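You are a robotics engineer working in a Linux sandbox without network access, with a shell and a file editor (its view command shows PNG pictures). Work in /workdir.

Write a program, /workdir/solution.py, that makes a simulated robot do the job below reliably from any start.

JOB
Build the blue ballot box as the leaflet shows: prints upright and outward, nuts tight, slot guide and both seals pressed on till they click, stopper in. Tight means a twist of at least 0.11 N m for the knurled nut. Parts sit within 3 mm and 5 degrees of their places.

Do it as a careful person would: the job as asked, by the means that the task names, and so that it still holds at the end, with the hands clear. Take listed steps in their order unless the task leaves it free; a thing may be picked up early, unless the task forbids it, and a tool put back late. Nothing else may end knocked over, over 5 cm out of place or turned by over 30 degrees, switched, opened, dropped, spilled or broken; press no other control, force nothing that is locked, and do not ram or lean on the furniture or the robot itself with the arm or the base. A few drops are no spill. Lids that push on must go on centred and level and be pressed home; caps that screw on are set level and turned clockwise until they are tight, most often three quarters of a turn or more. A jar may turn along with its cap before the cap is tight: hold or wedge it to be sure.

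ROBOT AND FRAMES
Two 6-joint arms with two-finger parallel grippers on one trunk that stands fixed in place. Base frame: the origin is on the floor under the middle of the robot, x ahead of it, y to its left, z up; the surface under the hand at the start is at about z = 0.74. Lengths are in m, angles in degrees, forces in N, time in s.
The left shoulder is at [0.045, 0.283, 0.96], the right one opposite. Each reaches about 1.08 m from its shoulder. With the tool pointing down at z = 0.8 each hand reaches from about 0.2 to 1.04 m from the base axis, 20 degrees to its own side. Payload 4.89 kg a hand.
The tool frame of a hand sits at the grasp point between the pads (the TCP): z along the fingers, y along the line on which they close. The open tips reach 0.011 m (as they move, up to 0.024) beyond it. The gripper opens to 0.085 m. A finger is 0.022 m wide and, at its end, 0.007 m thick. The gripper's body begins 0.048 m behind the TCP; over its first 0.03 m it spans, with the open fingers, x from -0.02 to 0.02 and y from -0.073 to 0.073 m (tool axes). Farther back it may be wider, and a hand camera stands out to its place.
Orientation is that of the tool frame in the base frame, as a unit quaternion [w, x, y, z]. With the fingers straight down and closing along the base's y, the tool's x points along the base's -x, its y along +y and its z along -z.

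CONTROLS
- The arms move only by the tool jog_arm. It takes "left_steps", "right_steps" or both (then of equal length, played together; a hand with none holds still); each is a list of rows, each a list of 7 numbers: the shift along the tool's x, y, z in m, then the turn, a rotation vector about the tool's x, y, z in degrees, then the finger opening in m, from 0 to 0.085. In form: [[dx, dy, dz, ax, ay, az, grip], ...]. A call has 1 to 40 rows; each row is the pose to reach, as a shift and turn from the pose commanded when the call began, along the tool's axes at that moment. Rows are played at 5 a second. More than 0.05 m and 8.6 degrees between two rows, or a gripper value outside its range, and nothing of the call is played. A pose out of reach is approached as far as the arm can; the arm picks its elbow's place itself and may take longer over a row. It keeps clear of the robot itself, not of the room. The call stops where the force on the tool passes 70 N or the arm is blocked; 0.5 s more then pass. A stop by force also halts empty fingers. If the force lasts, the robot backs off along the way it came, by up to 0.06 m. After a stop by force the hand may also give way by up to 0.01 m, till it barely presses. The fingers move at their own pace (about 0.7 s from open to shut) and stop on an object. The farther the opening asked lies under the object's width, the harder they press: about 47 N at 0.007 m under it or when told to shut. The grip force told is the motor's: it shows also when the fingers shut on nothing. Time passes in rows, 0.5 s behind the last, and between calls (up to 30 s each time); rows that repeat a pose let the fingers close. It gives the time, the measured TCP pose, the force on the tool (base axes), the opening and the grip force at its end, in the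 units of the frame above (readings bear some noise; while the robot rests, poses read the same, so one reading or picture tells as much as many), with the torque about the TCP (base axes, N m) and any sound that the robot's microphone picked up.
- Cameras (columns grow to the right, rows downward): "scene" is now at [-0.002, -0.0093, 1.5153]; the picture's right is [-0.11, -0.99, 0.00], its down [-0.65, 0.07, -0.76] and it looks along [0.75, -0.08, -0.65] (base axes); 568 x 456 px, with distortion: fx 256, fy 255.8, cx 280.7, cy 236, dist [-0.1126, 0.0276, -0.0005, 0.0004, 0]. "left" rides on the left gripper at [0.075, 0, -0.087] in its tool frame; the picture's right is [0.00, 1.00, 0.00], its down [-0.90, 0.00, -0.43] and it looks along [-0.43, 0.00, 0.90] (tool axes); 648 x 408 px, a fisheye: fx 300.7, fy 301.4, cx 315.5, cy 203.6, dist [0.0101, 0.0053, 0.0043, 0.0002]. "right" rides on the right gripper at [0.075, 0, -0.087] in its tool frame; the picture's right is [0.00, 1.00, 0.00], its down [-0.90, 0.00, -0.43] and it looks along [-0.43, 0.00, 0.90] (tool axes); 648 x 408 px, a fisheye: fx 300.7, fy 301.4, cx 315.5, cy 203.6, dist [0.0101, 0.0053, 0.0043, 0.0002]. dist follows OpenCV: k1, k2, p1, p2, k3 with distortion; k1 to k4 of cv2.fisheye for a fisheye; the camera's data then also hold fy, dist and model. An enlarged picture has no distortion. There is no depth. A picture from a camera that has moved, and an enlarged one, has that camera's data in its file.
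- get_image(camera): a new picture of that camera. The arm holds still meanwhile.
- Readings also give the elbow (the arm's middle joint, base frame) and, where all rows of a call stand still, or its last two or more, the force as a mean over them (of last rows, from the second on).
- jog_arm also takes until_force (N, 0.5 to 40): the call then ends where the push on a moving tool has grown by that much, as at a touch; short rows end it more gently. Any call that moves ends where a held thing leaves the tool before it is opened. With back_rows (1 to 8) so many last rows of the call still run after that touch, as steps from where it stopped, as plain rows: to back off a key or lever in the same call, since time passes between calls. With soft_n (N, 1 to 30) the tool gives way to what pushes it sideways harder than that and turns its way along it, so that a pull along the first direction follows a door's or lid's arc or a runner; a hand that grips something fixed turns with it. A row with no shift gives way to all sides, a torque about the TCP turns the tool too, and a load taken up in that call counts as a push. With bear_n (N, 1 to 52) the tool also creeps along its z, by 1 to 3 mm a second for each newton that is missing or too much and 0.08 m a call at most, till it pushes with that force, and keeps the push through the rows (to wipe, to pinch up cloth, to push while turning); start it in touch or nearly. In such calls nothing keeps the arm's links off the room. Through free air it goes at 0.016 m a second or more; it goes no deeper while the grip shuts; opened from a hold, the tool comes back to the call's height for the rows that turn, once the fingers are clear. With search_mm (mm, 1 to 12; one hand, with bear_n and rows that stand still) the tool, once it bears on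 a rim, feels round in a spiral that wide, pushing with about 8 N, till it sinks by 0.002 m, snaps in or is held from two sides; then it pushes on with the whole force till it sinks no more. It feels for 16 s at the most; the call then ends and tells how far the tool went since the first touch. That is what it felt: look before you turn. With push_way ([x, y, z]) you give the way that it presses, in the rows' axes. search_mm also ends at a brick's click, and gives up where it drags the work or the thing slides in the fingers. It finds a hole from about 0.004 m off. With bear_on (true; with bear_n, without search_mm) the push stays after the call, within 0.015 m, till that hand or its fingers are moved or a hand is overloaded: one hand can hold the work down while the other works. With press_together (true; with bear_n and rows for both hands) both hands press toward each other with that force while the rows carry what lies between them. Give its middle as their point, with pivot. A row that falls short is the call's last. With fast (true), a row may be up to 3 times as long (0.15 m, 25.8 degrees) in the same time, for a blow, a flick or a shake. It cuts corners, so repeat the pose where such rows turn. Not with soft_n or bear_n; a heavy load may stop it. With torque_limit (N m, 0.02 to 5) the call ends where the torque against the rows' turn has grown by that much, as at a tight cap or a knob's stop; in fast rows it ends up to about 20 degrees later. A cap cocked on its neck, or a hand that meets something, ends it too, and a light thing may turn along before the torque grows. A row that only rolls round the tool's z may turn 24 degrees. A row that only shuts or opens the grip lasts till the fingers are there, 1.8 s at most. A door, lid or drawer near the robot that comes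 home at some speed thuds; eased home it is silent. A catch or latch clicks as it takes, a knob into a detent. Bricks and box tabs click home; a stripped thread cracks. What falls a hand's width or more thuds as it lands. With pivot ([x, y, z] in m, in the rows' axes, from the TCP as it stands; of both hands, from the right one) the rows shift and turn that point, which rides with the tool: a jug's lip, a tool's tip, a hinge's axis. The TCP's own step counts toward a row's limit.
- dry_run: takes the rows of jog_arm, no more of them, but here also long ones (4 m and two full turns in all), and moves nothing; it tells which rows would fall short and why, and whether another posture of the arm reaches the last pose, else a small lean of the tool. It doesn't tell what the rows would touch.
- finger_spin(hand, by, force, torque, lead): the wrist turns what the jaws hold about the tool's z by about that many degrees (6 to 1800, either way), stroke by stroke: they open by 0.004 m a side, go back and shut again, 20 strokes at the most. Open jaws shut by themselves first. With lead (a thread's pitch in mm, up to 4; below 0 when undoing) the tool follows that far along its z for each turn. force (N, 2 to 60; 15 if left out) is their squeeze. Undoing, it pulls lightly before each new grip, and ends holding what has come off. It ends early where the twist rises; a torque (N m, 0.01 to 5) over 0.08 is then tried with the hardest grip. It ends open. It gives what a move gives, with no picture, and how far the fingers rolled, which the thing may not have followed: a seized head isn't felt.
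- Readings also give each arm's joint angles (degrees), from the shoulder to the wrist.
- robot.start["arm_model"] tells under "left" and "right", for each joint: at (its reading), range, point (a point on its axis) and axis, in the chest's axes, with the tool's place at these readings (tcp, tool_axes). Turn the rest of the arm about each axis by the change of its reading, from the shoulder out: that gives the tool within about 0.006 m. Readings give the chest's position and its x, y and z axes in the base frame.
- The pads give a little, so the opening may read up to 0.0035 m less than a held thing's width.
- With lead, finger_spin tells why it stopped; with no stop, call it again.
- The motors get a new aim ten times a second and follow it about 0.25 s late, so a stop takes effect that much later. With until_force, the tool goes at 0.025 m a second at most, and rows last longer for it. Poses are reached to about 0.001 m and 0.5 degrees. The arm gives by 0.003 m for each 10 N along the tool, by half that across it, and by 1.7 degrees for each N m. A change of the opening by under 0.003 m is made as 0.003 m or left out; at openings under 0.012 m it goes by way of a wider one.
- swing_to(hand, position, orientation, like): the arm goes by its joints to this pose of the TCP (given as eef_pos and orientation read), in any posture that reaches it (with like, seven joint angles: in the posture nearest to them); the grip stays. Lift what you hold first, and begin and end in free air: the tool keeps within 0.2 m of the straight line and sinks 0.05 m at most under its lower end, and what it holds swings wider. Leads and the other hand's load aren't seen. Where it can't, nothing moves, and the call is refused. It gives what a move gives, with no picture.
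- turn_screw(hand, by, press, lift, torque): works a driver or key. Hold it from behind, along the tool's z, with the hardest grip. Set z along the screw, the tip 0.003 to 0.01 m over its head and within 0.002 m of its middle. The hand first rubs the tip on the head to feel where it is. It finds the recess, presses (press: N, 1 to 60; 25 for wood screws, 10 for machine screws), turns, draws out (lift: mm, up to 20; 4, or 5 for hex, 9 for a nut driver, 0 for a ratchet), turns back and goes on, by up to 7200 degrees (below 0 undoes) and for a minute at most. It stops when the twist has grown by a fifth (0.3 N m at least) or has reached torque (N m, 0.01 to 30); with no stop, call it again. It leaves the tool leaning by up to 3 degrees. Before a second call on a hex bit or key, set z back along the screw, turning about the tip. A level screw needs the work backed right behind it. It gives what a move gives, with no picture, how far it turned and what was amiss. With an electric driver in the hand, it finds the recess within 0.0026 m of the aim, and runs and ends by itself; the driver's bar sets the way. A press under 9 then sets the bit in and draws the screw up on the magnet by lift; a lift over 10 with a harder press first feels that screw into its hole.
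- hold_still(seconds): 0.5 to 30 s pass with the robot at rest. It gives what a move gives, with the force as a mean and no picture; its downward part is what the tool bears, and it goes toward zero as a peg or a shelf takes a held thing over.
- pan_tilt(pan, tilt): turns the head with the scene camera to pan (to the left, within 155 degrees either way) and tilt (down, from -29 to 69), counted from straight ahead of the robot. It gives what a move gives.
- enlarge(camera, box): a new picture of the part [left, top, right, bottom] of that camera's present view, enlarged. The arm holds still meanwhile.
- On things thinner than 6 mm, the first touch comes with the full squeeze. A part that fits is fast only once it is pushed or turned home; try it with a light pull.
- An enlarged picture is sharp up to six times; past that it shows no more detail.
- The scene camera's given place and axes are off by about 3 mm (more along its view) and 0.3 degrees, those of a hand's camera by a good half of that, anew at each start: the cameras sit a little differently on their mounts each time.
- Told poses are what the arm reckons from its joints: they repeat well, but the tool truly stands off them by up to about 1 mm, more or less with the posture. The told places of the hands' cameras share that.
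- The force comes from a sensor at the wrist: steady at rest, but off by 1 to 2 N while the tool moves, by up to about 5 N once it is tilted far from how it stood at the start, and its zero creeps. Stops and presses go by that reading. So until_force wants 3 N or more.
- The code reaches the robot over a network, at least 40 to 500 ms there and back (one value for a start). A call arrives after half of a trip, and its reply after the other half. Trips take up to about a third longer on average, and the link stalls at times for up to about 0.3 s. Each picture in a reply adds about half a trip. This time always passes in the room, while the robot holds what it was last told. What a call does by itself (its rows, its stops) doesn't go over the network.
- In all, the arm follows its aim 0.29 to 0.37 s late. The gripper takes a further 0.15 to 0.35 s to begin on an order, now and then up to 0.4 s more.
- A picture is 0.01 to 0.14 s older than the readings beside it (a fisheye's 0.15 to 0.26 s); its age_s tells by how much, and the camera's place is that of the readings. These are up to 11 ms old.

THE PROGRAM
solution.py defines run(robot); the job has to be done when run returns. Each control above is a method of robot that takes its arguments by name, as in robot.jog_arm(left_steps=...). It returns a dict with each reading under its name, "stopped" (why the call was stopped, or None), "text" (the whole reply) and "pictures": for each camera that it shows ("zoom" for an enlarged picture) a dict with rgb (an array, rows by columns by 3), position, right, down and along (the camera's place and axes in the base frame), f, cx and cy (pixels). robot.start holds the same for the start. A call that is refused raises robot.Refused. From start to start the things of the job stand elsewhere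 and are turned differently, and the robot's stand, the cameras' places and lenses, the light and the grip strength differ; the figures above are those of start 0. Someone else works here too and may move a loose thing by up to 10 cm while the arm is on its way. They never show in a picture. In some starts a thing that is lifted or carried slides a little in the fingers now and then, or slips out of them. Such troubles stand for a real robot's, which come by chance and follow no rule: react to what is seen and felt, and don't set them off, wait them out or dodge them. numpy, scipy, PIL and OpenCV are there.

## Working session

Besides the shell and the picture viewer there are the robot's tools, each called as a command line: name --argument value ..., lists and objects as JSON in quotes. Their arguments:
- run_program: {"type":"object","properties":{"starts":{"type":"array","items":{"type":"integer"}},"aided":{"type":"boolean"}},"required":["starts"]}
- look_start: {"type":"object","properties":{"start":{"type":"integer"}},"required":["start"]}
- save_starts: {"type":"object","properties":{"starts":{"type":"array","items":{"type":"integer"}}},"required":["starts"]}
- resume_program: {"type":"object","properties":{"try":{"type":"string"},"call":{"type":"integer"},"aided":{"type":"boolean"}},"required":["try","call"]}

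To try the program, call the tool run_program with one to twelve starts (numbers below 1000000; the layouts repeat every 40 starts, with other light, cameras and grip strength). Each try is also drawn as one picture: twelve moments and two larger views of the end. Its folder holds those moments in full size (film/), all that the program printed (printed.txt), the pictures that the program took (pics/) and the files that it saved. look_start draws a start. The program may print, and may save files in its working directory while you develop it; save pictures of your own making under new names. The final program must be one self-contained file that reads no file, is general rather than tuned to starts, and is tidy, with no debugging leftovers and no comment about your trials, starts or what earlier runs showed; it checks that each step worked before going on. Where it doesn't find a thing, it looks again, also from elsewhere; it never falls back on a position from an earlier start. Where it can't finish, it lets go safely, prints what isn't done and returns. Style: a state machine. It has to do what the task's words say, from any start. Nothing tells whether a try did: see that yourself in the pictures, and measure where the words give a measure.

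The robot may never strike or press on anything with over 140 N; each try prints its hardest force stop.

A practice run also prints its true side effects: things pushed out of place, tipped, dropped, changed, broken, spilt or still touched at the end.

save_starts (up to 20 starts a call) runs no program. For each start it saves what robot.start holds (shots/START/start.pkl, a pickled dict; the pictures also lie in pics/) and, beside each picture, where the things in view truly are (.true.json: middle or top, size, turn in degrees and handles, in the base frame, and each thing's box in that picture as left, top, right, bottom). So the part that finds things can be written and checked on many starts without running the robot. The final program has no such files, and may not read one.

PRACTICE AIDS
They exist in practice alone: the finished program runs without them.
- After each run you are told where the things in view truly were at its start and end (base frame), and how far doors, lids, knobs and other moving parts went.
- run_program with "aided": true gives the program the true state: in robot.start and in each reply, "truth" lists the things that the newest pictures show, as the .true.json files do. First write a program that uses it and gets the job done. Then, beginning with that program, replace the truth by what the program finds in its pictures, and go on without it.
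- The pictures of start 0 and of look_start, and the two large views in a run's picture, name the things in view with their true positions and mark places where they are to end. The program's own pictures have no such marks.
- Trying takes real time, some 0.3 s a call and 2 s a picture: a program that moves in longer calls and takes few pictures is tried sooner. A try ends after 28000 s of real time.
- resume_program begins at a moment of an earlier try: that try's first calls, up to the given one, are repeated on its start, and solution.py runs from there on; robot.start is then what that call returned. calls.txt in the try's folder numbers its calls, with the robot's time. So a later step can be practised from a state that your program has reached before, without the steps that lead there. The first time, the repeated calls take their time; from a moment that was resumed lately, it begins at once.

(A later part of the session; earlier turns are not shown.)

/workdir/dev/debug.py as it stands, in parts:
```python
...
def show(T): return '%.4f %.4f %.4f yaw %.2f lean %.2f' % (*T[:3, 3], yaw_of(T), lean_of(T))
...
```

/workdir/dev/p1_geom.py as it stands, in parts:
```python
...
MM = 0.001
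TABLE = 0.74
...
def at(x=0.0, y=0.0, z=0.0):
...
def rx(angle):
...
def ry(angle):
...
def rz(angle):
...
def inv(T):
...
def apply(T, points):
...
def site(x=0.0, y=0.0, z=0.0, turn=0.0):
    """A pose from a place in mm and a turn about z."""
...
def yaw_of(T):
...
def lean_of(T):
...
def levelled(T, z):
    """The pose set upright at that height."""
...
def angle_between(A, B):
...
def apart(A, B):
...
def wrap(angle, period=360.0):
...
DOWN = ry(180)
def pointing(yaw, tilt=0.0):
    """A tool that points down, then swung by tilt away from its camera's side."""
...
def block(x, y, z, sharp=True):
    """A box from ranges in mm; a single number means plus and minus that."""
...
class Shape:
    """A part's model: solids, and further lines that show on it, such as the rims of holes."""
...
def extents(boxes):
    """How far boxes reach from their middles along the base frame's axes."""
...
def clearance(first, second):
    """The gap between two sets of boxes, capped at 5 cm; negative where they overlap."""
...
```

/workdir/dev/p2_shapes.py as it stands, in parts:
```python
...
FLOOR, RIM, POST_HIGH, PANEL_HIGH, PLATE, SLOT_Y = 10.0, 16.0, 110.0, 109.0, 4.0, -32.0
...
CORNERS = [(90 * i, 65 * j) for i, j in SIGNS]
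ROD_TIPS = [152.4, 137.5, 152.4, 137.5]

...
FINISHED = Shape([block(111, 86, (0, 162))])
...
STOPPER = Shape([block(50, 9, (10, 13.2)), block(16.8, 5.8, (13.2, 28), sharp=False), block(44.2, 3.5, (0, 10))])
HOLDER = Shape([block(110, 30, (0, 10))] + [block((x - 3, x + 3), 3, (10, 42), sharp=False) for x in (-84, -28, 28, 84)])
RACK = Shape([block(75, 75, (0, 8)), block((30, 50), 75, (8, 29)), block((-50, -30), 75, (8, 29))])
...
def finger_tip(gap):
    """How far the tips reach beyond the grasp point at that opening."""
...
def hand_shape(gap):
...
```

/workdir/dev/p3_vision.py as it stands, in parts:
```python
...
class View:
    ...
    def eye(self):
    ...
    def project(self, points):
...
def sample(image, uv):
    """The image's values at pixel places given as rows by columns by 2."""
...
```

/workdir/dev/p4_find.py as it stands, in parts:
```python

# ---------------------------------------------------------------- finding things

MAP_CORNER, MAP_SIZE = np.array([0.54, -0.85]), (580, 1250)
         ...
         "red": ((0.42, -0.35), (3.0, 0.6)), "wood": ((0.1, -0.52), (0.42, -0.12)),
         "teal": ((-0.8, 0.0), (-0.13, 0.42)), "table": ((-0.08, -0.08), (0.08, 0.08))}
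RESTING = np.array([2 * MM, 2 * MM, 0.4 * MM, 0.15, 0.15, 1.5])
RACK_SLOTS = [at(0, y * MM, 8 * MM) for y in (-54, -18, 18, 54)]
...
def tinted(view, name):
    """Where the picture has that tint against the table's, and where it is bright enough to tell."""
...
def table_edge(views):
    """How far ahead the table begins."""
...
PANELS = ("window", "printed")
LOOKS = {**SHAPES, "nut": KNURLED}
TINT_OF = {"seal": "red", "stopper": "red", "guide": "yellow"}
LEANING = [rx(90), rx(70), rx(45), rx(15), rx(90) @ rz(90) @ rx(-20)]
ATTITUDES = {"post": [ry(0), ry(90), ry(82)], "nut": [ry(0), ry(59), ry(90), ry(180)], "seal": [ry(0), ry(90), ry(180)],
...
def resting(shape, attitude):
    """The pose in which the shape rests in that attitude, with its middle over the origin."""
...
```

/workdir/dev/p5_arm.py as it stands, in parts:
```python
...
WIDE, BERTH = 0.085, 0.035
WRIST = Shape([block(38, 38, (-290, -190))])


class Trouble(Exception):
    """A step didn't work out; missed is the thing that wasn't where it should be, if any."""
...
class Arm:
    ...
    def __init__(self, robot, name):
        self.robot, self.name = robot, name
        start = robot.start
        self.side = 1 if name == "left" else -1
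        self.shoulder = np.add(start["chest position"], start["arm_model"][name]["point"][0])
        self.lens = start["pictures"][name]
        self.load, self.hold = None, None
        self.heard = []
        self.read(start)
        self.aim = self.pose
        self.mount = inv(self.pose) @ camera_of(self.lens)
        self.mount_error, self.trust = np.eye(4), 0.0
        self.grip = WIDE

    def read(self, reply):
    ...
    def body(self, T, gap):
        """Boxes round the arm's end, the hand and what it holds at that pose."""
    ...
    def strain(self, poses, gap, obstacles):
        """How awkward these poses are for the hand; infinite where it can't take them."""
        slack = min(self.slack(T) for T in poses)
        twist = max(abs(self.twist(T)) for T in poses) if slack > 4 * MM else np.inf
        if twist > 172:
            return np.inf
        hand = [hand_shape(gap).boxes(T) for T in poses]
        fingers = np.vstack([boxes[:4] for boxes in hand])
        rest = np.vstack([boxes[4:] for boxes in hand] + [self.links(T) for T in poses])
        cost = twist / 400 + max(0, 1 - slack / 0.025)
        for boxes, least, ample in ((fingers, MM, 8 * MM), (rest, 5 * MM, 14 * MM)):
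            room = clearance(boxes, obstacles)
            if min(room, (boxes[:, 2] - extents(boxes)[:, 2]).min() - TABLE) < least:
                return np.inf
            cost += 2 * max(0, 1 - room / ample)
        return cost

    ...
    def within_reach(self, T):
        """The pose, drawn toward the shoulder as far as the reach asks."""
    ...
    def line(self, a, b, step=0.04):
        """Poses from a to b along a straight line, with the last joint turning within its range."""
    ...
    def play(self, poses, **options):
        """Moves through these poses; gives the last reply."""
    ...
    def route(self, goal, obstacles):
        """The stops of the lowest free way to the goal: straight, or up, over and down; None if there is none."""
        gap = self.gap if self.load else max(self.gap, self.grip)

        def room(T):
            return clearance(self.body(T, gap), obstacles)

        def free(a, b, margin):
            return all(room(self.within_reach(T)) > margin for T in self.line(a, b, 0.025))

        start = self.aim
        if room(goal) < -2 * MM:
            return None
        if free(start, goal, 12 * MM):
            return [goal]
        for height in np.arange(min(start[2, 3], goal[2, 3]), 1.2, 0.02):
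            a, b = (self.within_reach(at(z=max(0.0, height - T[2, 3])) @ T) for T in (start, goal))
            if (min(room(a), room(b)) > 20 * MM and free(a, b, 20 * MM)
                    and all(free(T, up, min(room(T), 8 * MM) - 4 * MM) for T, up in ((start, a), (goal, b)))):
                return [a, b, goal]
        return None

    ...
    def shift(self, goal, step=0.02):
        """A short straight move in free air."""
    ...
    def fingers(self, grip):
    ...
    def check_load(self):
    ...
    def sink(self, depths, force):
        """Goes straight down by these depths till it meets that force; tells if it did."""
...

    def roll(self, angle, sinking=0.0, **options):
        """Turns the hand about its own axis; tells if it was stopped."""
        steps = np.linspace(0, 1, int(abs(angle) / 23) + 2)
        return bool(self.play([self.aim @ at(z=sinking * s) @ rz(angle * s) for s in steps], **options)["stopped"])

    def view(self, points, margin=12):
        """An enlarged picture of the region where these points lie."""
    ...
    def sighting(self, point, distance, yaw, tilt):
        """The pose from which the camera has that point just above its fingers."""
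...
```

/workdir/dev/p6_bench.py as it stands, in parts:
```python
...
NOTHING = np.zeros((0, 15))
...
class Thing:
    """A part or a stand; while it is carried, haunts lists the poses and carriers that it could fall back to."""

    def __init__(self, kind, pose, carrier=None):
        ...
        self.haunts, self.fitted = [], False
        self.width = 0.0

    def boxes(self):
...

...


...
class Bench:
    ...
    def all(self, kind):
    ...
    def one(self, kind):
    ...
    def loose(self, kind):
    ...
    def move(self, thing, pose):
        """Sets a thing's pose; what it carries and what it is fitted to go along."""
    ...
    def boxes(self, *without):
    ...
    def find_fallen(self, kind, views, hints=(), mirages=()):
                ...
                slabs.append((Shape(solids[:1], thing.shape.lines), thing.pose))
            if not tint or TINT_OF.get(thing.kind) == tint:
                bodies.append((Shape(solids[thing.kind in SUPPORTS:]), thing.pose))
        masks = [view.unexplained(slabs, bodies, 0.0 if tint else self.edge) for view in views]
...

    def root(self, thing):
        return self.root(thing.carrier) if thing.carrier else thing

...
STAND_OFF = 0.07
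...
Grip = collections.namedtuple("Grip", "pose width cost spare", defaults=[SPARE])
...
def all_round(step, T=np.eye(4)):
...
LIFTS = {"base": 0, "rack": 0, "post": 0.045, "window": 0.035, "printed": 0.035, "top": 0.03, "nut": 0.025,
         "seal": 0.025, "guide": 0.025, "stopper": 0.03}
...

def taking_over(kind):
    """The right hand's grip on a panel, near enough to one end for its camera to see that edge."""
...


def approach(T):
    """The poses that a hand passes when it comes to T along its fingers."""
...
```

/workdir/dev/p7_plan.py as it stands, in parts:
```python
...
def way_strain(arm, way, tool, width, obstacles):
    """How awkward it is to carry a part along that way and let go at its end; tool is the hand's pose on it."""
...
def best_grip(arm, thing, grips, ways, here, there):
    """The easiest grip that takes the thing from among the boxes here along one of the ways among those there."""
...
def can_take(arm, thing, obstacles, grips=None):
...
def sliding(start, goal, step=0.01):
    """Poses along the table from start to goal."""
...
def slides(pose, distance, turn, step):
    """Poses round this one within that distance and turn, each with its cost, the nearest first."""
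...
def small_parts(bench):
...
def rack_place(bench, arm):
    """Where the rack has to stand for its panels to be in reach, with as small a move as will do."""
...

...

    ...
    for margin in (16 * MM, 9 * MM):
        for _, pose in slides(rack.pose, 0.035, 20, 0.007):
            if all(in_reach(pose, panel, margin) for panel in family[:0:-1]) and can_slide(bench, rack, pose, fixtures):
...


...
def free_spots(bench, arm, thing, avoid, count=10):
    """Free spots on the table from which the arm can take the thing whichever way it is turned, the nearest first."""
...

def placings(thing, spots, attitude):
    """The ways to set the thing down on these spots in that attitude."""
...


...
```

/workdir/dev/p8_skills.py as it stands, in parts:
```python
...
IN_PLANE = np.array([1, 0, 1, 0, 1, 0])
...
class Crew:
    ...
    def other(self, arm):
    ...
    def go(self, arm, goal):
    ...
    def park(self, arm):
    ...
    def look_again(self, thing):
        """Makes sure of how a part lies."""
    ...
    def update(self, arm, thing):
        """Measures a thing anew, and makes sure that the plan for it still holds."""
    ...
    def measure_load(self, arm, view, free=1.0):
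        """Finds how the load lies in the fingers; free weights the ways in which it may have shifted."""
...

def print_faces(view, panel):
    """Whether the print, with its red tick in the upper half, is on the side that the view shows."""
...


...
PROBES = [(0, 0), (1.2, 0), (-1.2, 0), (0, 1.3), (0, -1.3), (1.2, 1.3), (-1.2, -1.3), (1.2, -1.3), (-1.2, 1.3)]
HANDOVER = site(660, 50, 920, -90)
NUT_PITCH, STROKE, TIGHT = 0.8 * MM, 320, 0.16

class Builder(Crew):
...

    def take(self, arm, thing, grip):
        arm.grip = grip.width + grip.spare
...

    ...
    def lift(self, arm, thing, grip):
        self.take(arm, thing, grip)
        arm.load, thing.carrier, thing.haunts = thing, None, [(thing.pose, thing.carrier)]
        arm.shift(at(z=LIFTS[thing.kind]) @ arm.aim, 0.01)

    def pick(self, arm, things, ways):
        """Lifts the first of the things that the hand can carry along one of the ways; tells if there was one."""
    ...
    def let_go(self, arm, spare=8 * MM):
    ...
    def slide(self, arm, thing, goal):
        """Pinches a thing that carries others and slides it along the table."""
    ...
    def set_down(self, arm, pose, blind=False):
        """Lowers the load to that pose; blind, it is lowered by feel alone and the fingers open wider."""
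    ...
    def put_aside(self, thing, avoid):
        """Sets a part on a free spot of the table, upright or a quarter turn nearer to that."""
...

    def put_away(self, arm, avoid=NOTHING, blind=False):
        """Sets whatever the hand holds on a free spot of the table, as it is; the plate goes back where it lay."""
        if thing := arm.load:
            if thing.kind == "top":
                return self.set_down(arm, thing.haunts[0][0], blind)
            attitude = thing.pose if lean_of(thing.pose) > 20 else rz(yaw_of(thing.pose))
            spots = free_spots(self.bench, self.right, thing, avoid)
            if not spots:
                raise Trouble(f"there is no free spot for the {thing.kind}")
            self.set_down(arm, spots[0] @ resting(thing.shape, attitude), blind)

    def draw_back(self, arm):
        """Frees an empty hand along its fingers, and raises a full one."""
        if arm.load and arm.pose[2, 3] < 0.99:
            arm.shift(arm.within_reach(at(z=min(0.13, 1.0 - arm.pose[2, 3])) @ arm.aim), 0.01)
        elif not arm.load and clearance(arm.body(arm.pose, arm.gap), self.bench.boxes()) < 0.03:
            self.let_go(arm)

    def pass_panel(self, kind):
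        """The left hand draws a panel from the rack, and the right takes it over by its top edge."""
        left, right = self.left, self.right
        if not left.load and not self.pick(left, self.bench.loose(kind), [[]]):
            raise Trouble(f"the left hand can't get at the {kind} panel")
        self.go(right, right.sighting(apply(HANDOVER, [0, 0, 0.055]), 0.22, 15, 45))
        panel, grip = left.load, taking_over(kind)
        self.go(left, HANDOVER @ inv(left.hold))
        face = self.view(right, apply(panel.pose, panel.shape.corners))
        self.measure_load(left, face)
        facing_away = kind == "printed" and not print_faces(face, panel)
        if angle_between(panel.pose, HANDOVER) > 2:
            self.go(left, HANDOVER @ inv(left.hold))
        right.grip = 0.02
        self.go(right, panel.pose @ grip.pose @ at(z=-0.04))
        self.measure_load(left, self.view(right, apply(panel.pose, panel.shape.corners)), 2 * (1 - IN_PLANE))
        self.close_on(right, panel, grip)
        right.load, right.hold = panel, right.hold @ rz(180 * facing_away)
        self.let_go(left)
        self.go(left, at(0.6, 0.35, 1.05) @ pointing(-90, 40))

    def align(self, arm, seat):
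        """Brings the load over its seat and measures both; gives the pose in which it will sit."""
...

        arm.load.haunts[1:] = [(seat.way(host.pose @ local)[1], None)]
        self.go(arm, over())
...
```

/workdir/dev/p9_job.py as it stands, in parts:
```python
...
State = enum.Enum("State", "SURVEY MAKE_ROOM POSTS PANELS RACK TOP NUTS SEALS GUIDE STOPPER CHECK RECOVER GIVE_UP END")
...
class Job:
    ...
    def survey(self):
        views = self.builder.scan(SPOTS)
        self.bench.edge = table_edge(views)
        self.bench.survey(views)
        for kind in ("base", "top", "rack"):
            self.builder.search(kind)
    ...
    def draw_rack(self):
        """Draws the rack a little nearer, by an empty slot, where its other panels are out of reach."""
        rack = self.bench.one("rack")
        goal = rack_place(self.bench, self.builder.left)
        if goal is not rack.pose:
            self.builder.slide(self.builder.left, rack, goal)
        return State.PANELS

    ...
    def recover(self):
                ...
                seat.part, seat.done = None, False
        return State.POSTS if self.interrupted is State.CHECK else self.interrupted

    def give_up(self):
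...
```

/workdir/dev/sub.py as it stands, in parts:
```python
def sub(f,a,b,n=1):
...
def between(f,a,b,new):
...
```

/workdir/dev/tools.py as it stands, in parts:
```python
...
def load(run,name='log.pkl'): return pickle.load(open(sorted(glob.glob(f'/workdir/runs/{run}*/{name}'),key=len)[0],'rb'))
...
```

```bash
cd /workdir; export OMP_NUM_THREADS=1; cat > /tmp/s.py <<'E'
exec(open('/workdir/dev/sub.py').read())
# ---- table as a body for the arms
sub('p5_arm.py', '''        self.heard = []
''', '''        self.heard, self.table = [], TABLE_TOP.boxes(at(MAP_CORNER[0], 0, TABLE))
''')
sub('p5_arm.py', '''WRIST = Shape([block(38, 38, (-290, -190))])
''', '''WRIST = Shape([block(38, 38, (-290, -190))])
TABLE_TOP = Shape([block((-2, 1000), 1500, (-300, 0))])
''')
sub('p5_arm.py', 'if min(room, (boxes[:, 2] - extents(boxes)[:, 2]).min() - TABLE) < least:', 'if room < least or clearance(boxes, self.table) < least:')
sub('p5_arm.py', '''        gap = self.gap if self.load else max(self.gap, self.grip)
''', '''        gap, obstacles = self.gap if self.load else max(self.gap, self.grip), np.vstack([obstacles, self.table])
''')
sub('p9_job.py', '''        self.bench.edge = table_edge(views)
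''', '''        self.bench.edge = table_edge(views)
        self.builder.left.table = self.builder.right.table = TABLE_TOP.boxes(at(self.bench.edge, 0, TABLE))
''')
# ---- tints
sub('p4_find.py', '''"teal": ((-0.8, 0.0), (-0.13, 0.42)), "table"''', '''"teal": ((-0.8, 0.0), (-0.13, 0.42)), "white": ((-0.22, 0.08), (0.0, 0.32)),
         "table"''')
sub('p4_find.py', '''TINT_OF = {"seal": "red", "stopper": "red", "guide": "yellow"}
''', '''TINT_OF = {"seal": "red", "stopper": "red", "guide": "yellow", "window": "teal", "printed": "white"}
SHINY = ("post", "nut")
''')
sub('p6_bench.py', '''            if not tint or TINT_OF.get(thing.kind) == tint:
''', '''            if not tint or TINT_OF.get(thing.kind) == tint or tint == "white" and thing.kind in SHINY:
''')
# ---- things
sub('p6_bench.py', '''    """A part or a stand; while it is carried, haunts lists the poses and carriers that it could fall back to."""
''', '''    """A part or a stand.

    While it is carried, haunts lists the poses and carriers that it could fall back to.
    origin is the pose from which the robot has slid it, in its own frame.
    """
''')
sub('p6_bench.py', '''        self.width = 0.0
''', '''        self.width, self.origin = 0.0, np.eye(4)
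''')
sub('p6_bench.py', '''    def root(self, thing):
''', '''    def haunts(self, thing):
        """Where a thing that is lifted could fall back to: its place, or any free one of the same stand."""
        stand = thing.carrier
        if thing.kind in PANELS and stand:
            sites = [slot @ site(x) for slot in RACK_SLOTS for x in range(-36, 37, 8)]
        elif thing.kind == "post" and stand:
            sites = [site(x, 0, 10) for x in PEGS]
        else:
            return [(thing.pose, stand)]
        others = self.boxes(thing, stand)
        poses = [at(*(stand.pose @ T - thing.pose)[:3, 3]) @ thing.pose for T in sites]
        return [(pose, stand) for pose in poses if clearance(thing.shape.boxes(pose), others) > 0]

    def root(self, thing):
''')
sub('p2_shapes.py', '''HOLDER = Shape([block(110, 30, (0, 10))] + [block((x - 3, x + 3), 3, (10, 42), sharp=False) for x in (-84, -28, 28, 84)])''',
 '''HOLDER = Shape([block(110, 30, (0, 10))] + [block((x - 3, x + 3), 3, (10, 42), sharp=False) for x in PEGS])''')
sub('p2_shapes.py', '''ROD_TIPS = ''', '''PEGS = [-84, -28, 28, 84]
ROD_TIPS = ''')
sub('p6_bench.py', '''def taking_over(kind):''', '''def edge_grips(panel):
    """Grips on a fallen panel's ends and corners; a hand that is steeper than the panel hooks one finger under it."""
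    half, grips = panel.shape.high[0] / MM, []
    sites = [site(-half, 0, z) @ ry(90) for z in np.linspace(12, PANEL_HIGH - 12, 5)]
    sites += [site(4 - half, 0, z) @ ry(slant) for z, slant in ((4, 45), (PANEL_HIGH - 4, 135))]
    for end, place, hook, depth in itertools.product(all_round(180), sites, range(-45, 46, 15), (18, 11)):
        slope = np.radians(abs(hook))
        T = end @ place @ site(z=depth / 2) @ rx(hook) @ site(z=depth / 2 * np.cos(slope)) @ at(z=-finger_tip(3 * MM))
        if lean_of(panel.pose @ T @ DOWN) < 66:
            cost = abs(hook) / 20 + (18 - depth) / 5
            grips += [Grip(each, 3 * MM, cost, (depth * np.sin(slope) + 7) * MM) for each in all_round(180, T)]
    return grips


def squared(hold):
    """A panel's pose in the fingers once they have pressed it into their own plane."""
    tips = at(z=finger_tip(3 * MM))
    hold = tips @ rx(-np.degrees(np.arctan(hold[2, 1] / hold[1, 1]))) @ inv(tips) @ hold
    return at(y=-hold[1, 3]) @ hold


def taking_over(kind):''')
sub('p7_plan.py', 'slides(rack.pose, 0.035, 20, 0.007)', 'slides(rack.pose @ rack.origin, 0.038, 20, 0.007)')
sub('p7_plan.py', '''def placings(''', '''def easiest(arm, ways, obstacles):
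    """The way along which the hand carries its load most easily; None if it can take none."""
    costs = [way_strain(arm, way, inv(arm.hold), arm.load.width, obstacles) for way in ways]
    return ways[np.argmin(costs)] if min(costs, default=np.inf) < np.inf else None


def placings(''')
open('/workdir/dev/p7_plan.py','a').write('''

def towing_way(bench, arm, panel, fixtures):
    """The poses along which to drag a fallen panel till an end or a corner juts out where the arm can take it."""
    shadow = Shape([block(panel.shape.high[0] / MM, PANEL_HIGH / 2, 200)])
    start = levelled(at(*apply(panel.pose, panel.shape.middle)) @ rz(yaw_of(panel.pose)), TABLE)
    lying, obstacles = resting(panel.shape, rx(90)), bench.boxes(panel)

    def pose_of(cell):
        return at(0.012 * cell[0], 0.012 * cell[1]) @ start @ rz(10 * cell[2])

    def room(cell):
        pose = pose_of(cell)
        return min(clearance(shadow.boxes(pose), fixtures), pose[0, 3] - bench.edge - 0.025, 0.4 - abs(pose[1, 3]))

    moves = [sign * way for way in np.eye(3, dtype=int) for sign in (-1, 1)]
    before, queue = {(0, 0, 0): None}, collections.deque([((0, 0, 0), room((0, 0, 0)))])
    while queue:
        cell, here = queue.popleft()
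        there = Thing(panel.kind, pose_of(cell) @ lying)
        juts = bench.edge - apply(there.pose, panel.shape.corners)[:, 0].min()
        if cell != (0, 0, 0) and juts > 0.028 and can_take(arm, there, obstacles, edge_grips(there)):
            way = []
            while cell:
                way, cell = [pose_of(cell)] + way, before[cell]
            return way
        for following in (tuple(cell + move) for move in moves):
            if following not in before and abs(following[2]) < 10 and (free := room(following)) > min(4 * MM, here):
                before[following] = cell
                queue.append((following, free))
    return None


def handover_pose(left, right, edge, obstacles):
    """Where the left hand holds out its panel, slanted and turned as little as the two hands allow."""
    middle, grip = at(*left.load.shape.middle), taking_over(left.load.kind)

    def cost(pose):
        giving, taking = pose @ inv(left.hold), pose @ grip.pose
        steepness = max(0, lean_of(giving @ DOWN) - 55) / 10 + lean_of(pose) / 30 + abs(wrap(yaw_of(pose) + 90)) / 40
        return (steepness + left.strain([giving], left.gap, obstacles)
                + right.strain(approach(taking)[:3], 0.02, np.vstack([obstacles, hand_shape(left.gap).boxes(giving)])) / 4)

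    return min((at(edge + 0.12, 0.05, 0.92) @ middle @ rz(turn - 90) @ ry(slant) @ inv(middle)
                for turn in (0, -20, 20) for slant in range(0, 71, 10)), key=cost)
''')
# ---- skills
between('p8_skills.py', 'def print_faces(', '# ------', '''def tick_height(view, panel):
    """How far over the panel's middle the print's red tick shows, which is in its upper half; 0 if it doesn't show."""
    x, z = np.meshgrid(np.arange(-30, 31) * MM, np.arange(5, 105) * MM)
    red = sample(np.float32(tinted(view, "red")[0]), view.project(apply(panel.pose, np.dstack([x, 0 * x, z])))) > 0.5
    return z[red].mean() - panel.shape.middle[2] if red.sum() > 40 else 0.0


''')
sub('p8_skills.py', '''HANDOVER = site(660, 50, 920, -90)
''', '''FLIP = site(z=PANEL_HIGH) @ rx(180)
''')
between('p8_skills.py', '    def take(self', '    def pick(', '''    def stand_by(self, arm, thing, grip):
        """Brings the open fingers near a thing and measures it from there."""
        arm.grip = grip.width + grip.spare
        self.go(arm, thing.pose @ grip.pose @ at(z=-STAND_OFF))
        self.update(arm, thing)

    def pinch(self, arm, thing, grip):
        """Moves in and shuts the fingers; at the base's low rim their tips go right down to its floor."""
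        T = thing.pose @ grip.pose @ at(z=2 * MM * (thing.kind == "base"))
        near = T @ at(z=-0.025)
        arm.play(arm.line(arm.aim, near, 0.015) + arm.line(near, T, 0.005) + [T], until_force=6)
        if apart(arm.pose, T) > 4 * MM:
            raise Trouble(f"the fingers met something on the way to the {thing.kind}", thing)
        arm.fingers(0.0)
        thing.width, arm.hold = grip.width, inv(arm.pose) @ thing.pose

    def close_on(self, arm, thing, grip):
        self.pinch(arm, thing, grip)
        if not arm.grips(grip.width):
            raise Trouble(f"the fingers missed the {thing.kind}", thing)
        arm.hold[1, 3] = inv(grip.pose)[1, 3]

    def lift(self, arm, thing, grip):
        self.stand_by(arm, thing, grip)
        self.close_on(arm, thing, grip)
        arm.load, thing.haunts, thing.carrier = thing, self.bench.haunts(thing), None
        arm.shift(at(z=LIFTS[thing.kind]) @ arm.aim, 0.01)

''')
sub('p8_skills.py', '''        self.take(arm, thing, grip)
        arm.play([T @ inv(arm.hold) for T in sliding(thing.pose, goal, 0.005)], until_force=25)
        self.bench.move(thing, levelled(arm.pose @ arm.hold, TABLE))
''', '''        self.stand_by(arm, thing, grip)
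        self.close_on(arm, thing, grip)
        origin = thing.pose @ thing.origin
        arm.play([T @ inv(arm.hold) for T in sliding(thing.pose, goal, 0.005)], until_force=25)
        self.bench.move(thing, levelled(arm.pose @ arm.hold, TABLE))
        thing.origin = inv(thing.pose) @ origin
''')
between('p8_skills.py', '    def put_away(', '    def align(', '''    def put_away(self, arm, avoid=NOTHING, blind=False):
        """Sets whatever the hand holds on a free spot of the table; the plate goes back where it lay."""
        if thing := arm.load:
            if thing.kind == "top":
                return self.set_down(arm, thing.haunts[0][0], blind)
            attitude = rx(50) if thing.kind in PANELS else thing.pose if lean_of(thing.pose) > 20 else ry(0)
            way = easiest(arm, placings(thing, free_spots(self.bench, self.right, thing, avoid), attitude), self.obstacles(arm))
            if not way:
                raise Trouble(f"there is no free spot for the {thing.kind}")
            self.set_down(arm, way[-1], blind)

    def draw_back(self, arm):
        """Frees an empty hand along its fingers, and raises a full one."""
        if arm.load:
            arm.shift(arm.within_reach(at(z=np.clip(1.0 - arm.pose[2, 3], 0.02, 0.13)) @ arm.pose), 0.01)
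        elif clearance(arm.body(arm.pose, arm.gap), self.bench.boxes()) < 0.03:
            self.let_go(arm)

    def tow(self, panel):
        """Drags a fallen panel toward the table's edge with two fingertips pressed on it."""
        small = small_parts(self.bench)
        way = (towing_way(self.bench, self.left, panel, self.bench.boxes(panel))
               or towing_way(self.bench, self.left, panel, self.bench.boxes(panel, *small)))
        if not way:
            raise Trouble(f"the {panel.kind} panel is hemmed in", panel)
        lane = np.vstack([panel.shape.boxes(T @ resting(panel.shape, rx(90))) for T in way])
        if thing := next((thing for thing in small if clearance(lane, thing.boxes()) < 3 * MM), None):
            return self.put_aside(thing, np.vstack([lane, FINISHED.boxes(self.bench.one("base").pose)]))
        flat = abs(panel.pose[2, 1]) > 0.995
        gap, high = 0.04 * flat, apply(panel.pose, panel.shape.middle)[2] - TABLE + 2 * MM
        tips = [at(z=high + finger_tip(gap)) @ pointing(yaw) for yaw in range(0, 360, 30)]
        options = [(arm, [T @ tool for T in way[:count]]) for count in (len(way), 12, 6, 3)[not flat:]
                   for arm in (self.left, self.right) for tool in tips]
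        costs = [arm.strain(poses, gap, self.bench.boxes(panel)) - len(poses) for arm, poses in options]
        if np.isinf(min(costs)):
            raise Trouble(f"no hand can get at the {panel.kind} panel", panel)
        arm, poses = options[np.argmin(costs)]
        self.park(self.other(arm))
        arm.grip = gap
        self.go(arm, at(z=0.025) @ poses[0])
        arm.sink(np.arange(2, 40, 2) * MM, 4)
        arm.drag(poses, 7)
        arm.shift(at(z=0.05) @ arm.aim)
        panel.pose = at(*(arm.pose - poses[0])[:2, 3]) @ panel.pose
        self.look_again(panel)

    def take_up(self, kind):
        """The left hand takes a panel: a fallen one first, else one from the rack; tells if that stands upright."""
        left = self.left
        for _ in range(8):
            panel = next((panel for panel in self.bench.loose(kind) if not panel.carrier), None)
            if not panel:
                if self.pick(left, self.bench.loose(kind), [[]]):
                    return True
                break
            obstacles = self.bench.boxes(panel)
            if choice := best_grip(left, panel, edge_grips(panel), [[]], obstacles, obstacles):
                self.park(self.right)
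                self.stand_by(left, panel, choice[0])
                self.pinch(left, panel, choice[0])
                left.shift(left.within_reach(at(z=0.09) @ left.aim), 0.006)
                left.load, left.hold, panel.haunts = panel, squared(left.hold), []
                left.check_load()
                left.hold = left.hold @ rz(180 * (left.hold[2, 0] < 0))
                left.hold = left.hold @ FLIP if left.hold[2, 2] > 0 else left.hold
                return False
            self.tow(panel)
        raise Trouble(f"the left hand can't get at the {kind} panel")

    def present(self):
        """The left hand holds out its panel, and the right camera measures it; gives the view."""
        left, right = self.left, self.right
        pose = handover_pose(left, right, self.bench.edge, self.bench.boxes(left.load))
        self.go(right, right.sighting(apply(pose, left.load.shape.middle), 0.22, 105 + yaw_of(pose), 45))
        self.go(left, pose @ inv(left.hold))
        face = self.view(right, apply(left.load.pose, left.load.shape.corners))
        self.measure_load(left, face)
        tick = tick_height(face, left.load) if left.load.kind == "printed" else MM
        if angle_between(left.load.pose, pose) > 2:
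            self.go(left, pose @ inv(left.hold))
        return tick

    def pass_panel(self, kind):
        """The left hand takes a panel and holds it out with its print upright; the right takes it by its top edge."""
        left, right = self.left, self.right
        upright = bool(left.load) or self.take_up(kind)
        panel, grip = left.load, taking_over(kind)
        for _ in range(3):
            tick = self.present()
            if tick > 0 or tick == 0 and upright:
                break
            left.hold, upright = left.hold @ FLIP, tick < 0
        else:
            raise Trouble("the panel's print can't be made out")
        right.grip = 0.02
        self.go(right, panel.pose @ grip.pose @ at(z=-0.04))
        self.measure_load(left, self.view(right, apply(panel.pose, panel.shape.corners)), 2 * (1 - IN_PLANE))
        self.close_on(right, panel, grip)
        right.load, right.hold = panel, right.hold @ rz(180 * (tick == 0))
        self.let_go(left)
        self.go(left, at(0.6, 0.35, 1.05) @ pointing(-90, 40))

''')
sub('p8_skills.py', 'arm.load.haunts[1:] = [(seat.way(host.pose @ local)[1], None)]', 'arm.load.haunts.append((seat.way(host.pose @ local)[1], None))')
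sub('p5_arm.py', '''    def roll(self''', '''    def drag(self, poses, force):
        """Moves through the places of these poses while the fingertips press down with that force."""
        for first in range(0, len(poses) - 1, 6):
            stops = [at(z=(self.aim - T)[2, 3]) @ T for T in poses[first:first + 7]]
            self.play([self.aim] * 3 + [T for a, b in zip(stops, stops[1:]) for T in self.line(a, b, 0.007)], bear_n=force)
            self.aim = self.pose

    def roll(self''')
sub('p9_job.py', '''        rack = self.bench.one("rack")
        goal = rack_place(self.bench, self.builder.left)
        if goal is not rack.pose:
            self.builder.slide(self.builder.left, rack, goal)
''', '''        left, rack = self.builder.left, self.bench.one("rack")
        if any(panel.fitted for panel in self.bench.all("window")) and not left.load and not self.builder.right.load:
            goal = rack_place(self.bench, left)
            if goal is not rack.pose:
                self.builder.slide(left, rack, goal)
''')
sub('p9_job.py', '''        return State.POSTS if self.interrupted is State.CHECK else self.interrupted
''', '''        return {State.CHECK: State.POSTS, State.PANELS: State.RACK}.get(self.interrupted, self.interrupted)
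''')
E
python3 /tmp/s.py; sed -i "s/traced(Builder, 'take', .*/traced(Builder, 'stand_by', lambda s, arm, t, g: '%s %s at %s tilt %d spare %d' % (arm.name, t.kind, show(t.pose), lean_of(t.pose @ g.pose @ DOWN), g.spare * 1000))\ntraced(Builder, 'pinch', None, lambda s, r, arm, t, g: 'gap %.4f' % arm.gap)\ntraced(Builder, 'tow', lambda s, t: show(t.pose))\ntraced(Builder, 'present', None, lambda s, r: '%.4f %s' % (r, show(s.left.load.pose)))/" dev/debug.py; sed -i 's/^print_faces = .*/tick_height = lambda *a: 0.02/' dev/fake.py; python3 dev/fake.py 0 8 | cut -c1-200
```

```text
The ballot box is built.
0 t 1149 calls 352 cpu 13 ASIDE:nut SLIDE:base(-120,-24,0) post20 nut20 nut30 seal30
The ballot box is built.
8 t 1108 calls 336 cpu 5
```

```bash
cd /workdir && ls bak && mkdir -p bak/c9 && cp dev/*.py dev/*.sh bak/c9/ && wc -l dev/p*.py && cat dev/build.sh && cat dev/fakeall.sh && cat dev/fd.sh && cat dev/resume.sh
```

```text
c3
c4
c5
c6
c7
c8
dev_0350
dev_0540
   221 dev/p1_geom.py
    81 dev/p2_shapes.py
   241 dev/p3_vision.py
   233 dev/p4_find.py
   260 dev/p5_arm.py
   325 dev/p6_bench.py
   225 dev/p7_plan.py
   568 dev/p8_skills.py
   136 dev/p9_job.py
    10 dev/probes.py
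  2300 total
#!/bin/sh
# usage: build.sh [extra files]
cd /workdir && cat dev/p[0-9]_*.py "$@" > solution.py && python3 -c "import ast;ast.parse(open('solution.py').read())"
export OMP_NUM_THREADS=1; cd /workdir
(python3 dev/fake.py $(seq 0 2 39) > /tmp/fa.txt 2>&1 &  python3 dev/fake.py $(seq 1 2 39) > /tmp/fb.txt 2>&1; wait)
echo built $(cat /tmp/fa.txt /tmp/fb.txt | grep -c "is built"); cat /tmp/fa.txt /tmp/fb.txt | grep -v "is built" | grep -v "^[0-9]* t " | sort | uniq -c | sort -rn | head -8 | cut -c1-150
cat /tmp/fa.txt /tmp/fb.txt | grep -A1 "Not done" | grep "^[0-9]* t " | cut -c1-120 | head -5
cat /tmp/fa.txt /tmp/fb.txt | grep "^[0-9]* t " | tr ' ' '\n' | grep -E "^[a-z]+[0-9]+x?$" | sort | uniq -c | tr -s ' \n' ' '
cd /workdir; export OMP_NUM_THREADS=1
(timeout 550 python3 dev/fakedrop.py $1 $2 $3 > /tmp/a.txt 2>&1 & timeout 550 python3 dev/fakedrop.py $1 $3 $4 > /tmp/b.txt 2>&1; wait); cat /tmp/a.txt /tmp/b.txt | awk '{k=$2" "$3; n[k]++; if ($0 ~ / ok /) o[k]++} END{for (k in n) print k, o[k]+0"/"n[k]}' | sort | tr '\n' ';'; echo; grep -v " ok " /tmp/a.txt /tmp/b.txt | grep -v "stopper 180" | grep -v "guide 47" | cut -c12-130 | head -30
#!/bin/sh
# usage: resume.sh run call [STOP_STATE] -> builds solution.py with that checkpoint
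cd /workdir; dev/build.sh dev/debug.py
python3 - "$1" "$2" "$3" >> solution.py <<'P'
import sys,glob,pickle,base64
C=pickle.load(open(glob.glob('runs/%s*/cp.pkl'%sys.argv[1])[0],'rb'))
print("RESUME = '%s'"%base64.b64encode(C[int(sys.argv[2])]).decode()); print("STOP_AT = %r"%(sys.argv[3] or None))
P
```

```bash
cd /workdir && cat dev/p9_job.py
```

```text
# ---------------------------------------------------------------- the job

State = enum.Enum("State", "SURVEY MAKE_ROOM POSTS PANELS RACK TOP NUTS SEALS GUIDE STOPPER CHECK RECOVER GIVE_UP END")
FITTING = {State.POSTS: (["post"], State.PANELS), State.PANELS: (PANELS, State.TOP), State.TOP: (["top"], State.NUTS),
           State.NUTS: (["nut"], State.SEALS), State.SEALS: (["seal"], State.GUIDE),
           State.GUIDE: (["guide"], State.STOPPER), State.STOPPER: (["stopper"], State.CHECK)}
PATIENCE, MOST_STEPS = 8, 150


class Job:
    """The state machine: each state does one piece of work and gives the next state."""

    def __init__(self, robot):
        self.robot = robot
        self.builder = Builder(robot)
        self.bench = self.builder.bench
        self.seats = box_seats()
        self.state = self.interrupted = State.SURVEY
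        self.trouble, self.setbacks = None, 0

    def run(self):
        for count in itertools.count():
            if self.state is State.END:
                break
            self.state = self.step() if count < MOST_STEPS else self.give_up()

    def step(self):
        handlers = {State.SURVEY: self.survey, State.MAKE_ROOM: self.make_room, State.RACK: self.draw_rack,
                    State.CHECK: self.check, State.RECOVER: self.recover, State.GIVE_UP: self.give_up}
        try:
            return handlers.get(self.state, self.fit_next)()
        except (Trouble, self.robot.Refused) as trouble:
            print(f"{self.state.name}: {trouble}")
            if self.state is not State.RECOVER:
                self.interrupted = self.state
            self.trouble, self.setbacks = trouble, self.setbacks + 1
            return State.GIVE_UP if self.setbacks >= PATIENCE or isinstance(trouble, Hopeless) else State.RECOVER

    def survey(self):
        views = self.builder.scan(SPOTS)
        self.bench.edge = table_edge(views)
        self.builder.left.table = self.builder.right.table = TABLE_TOP.boxes(at(self.bench.edge, 0, TABLE))
        self.bench.survey(views)
        for kind in ("base", "top", "rack"):
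            self.builder.search(kind)
        for thing in small_parts(self.bench):
            if lean_of(thing.pose) > ASKEW:
                self.builder.look_again(thing)
        return State.MAKE_ROOM

    def make_room(self):
        """Clears small parts away and slides the base to where the right hand reaches all of it."""
        arm, base = self.builder.right, self.bench.one("base")
        goal = base_place(self.bench, arm, self.seats)
        avoid = np.vstack([swept(BASE, base.pose, goal), FINISHED.boxes(goal)])
        if arm.load:
            self.builder.put_away(arm, avoid)
        elif thing := in_the_way(self.bench, arm, goal):
            self.builder.put_aside(thing, avoid)
        elif goal is not base.pose:
            self.builder.slide(arm, base, goal)
        else:
            self.setbacks = 0
            return State.POSTS
        return State.MAKE_ROOM

    def draw_rack(self):
        """Draws the rack a little nearer, by an empty slot, where its other panels are out of reach."""
        left, rack = self.builder.left, self.bench.one("rack")
        if any(panel.fitted for panel in self.bench.all("window")) and not left.load and not self.builder.right.load:
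            goal = rack_place(self.bench, left)
            if goal is not rack.pose:
                self.builder.slide(left, rack, goal)
        return State.PANELS

    def fit_next(self):
        kinds, following = FITTING[self.state]
        seat = next((seat for seat in self.seats if seat.kind in kinds and not seat.done), None)
        if not seat:
            return following
        if not seat.part:
            self.builder.right.heard.clear()
            self.builder.fit(seat)
        if seat.kind == "nut":
            self.builder.screw_down(seat)
        elif seat.kind in ("seal", "guide", "stopper"):
            self.builder.press_home(seat)
        seat.done, self.setbacks = True, 0
        return State.RACK if self.state is State.PANELS else self.state

    def check(self):
        """Takes a last look at the finished box, and takes the hands away."""
        arm = self.builder.right
        self.builder.look_over(self.bench.one("top"))
        for seat in self.seats:
            if seat.kind in ("seal", "stopper"):
                self.builder.confirm(arm, seat.part)
        self.builder.park(arm)
        self.builder.park(self.builder.left)
        print("The ballot box is built.")
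        return State.END

    def recover(self):
        """Draws the hands back, and finds again what was missed."""
        missed = getattr(self.trouble, "missed", None)
        right, left = self.builder.right, self.builder.left
        for arm in sorted((left, right), key=lambda arm: bool(arm.load)):
            self.builder.draw_back(arm)
            if arm is left and not left.load:
                self.builder.park(left)
        if right.load and right.load.kind not in PANELS and (right.load is missed or right.load.kind == "top"):
            self.builder.put_away(right, FINISHED.boxes(self.bench.one("base").pose), blind=right.load is missed)
        if missed in self.bench.things and missed not in (right.load, left.load):
            self.builder.find_again(missed)
        for seat in self.seats:
            if seat.part and seat.part not in self.bench.things:
                seat.part, seat.done = None, False
        return {State.CHECK: State.POSTS, State.PANELS: State.RACK}.get(self.interrupted, self.interrupted)

    def give_up(self):
        """Sets down what the hands hold, takes them away and tells what is left to do."""
        for arm in (self.builder.right, self.builder.left):
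            for action in (self.builder.draw_back, self.builder.put_away, self.builder.park):
                try:
                    action(arm)
                except (Trouble, self.robot.Refused) as trouble:
                    print(trouble)
        left = collections.Counter(seat.kind for seat in self.seats if not seat.done)
        print("Not done:", ", ".join(f"{count} x {kind}" for kind, count in left.items()) or "the last check")
        return State.END


def run(robot):
    Job(robot).run()
```

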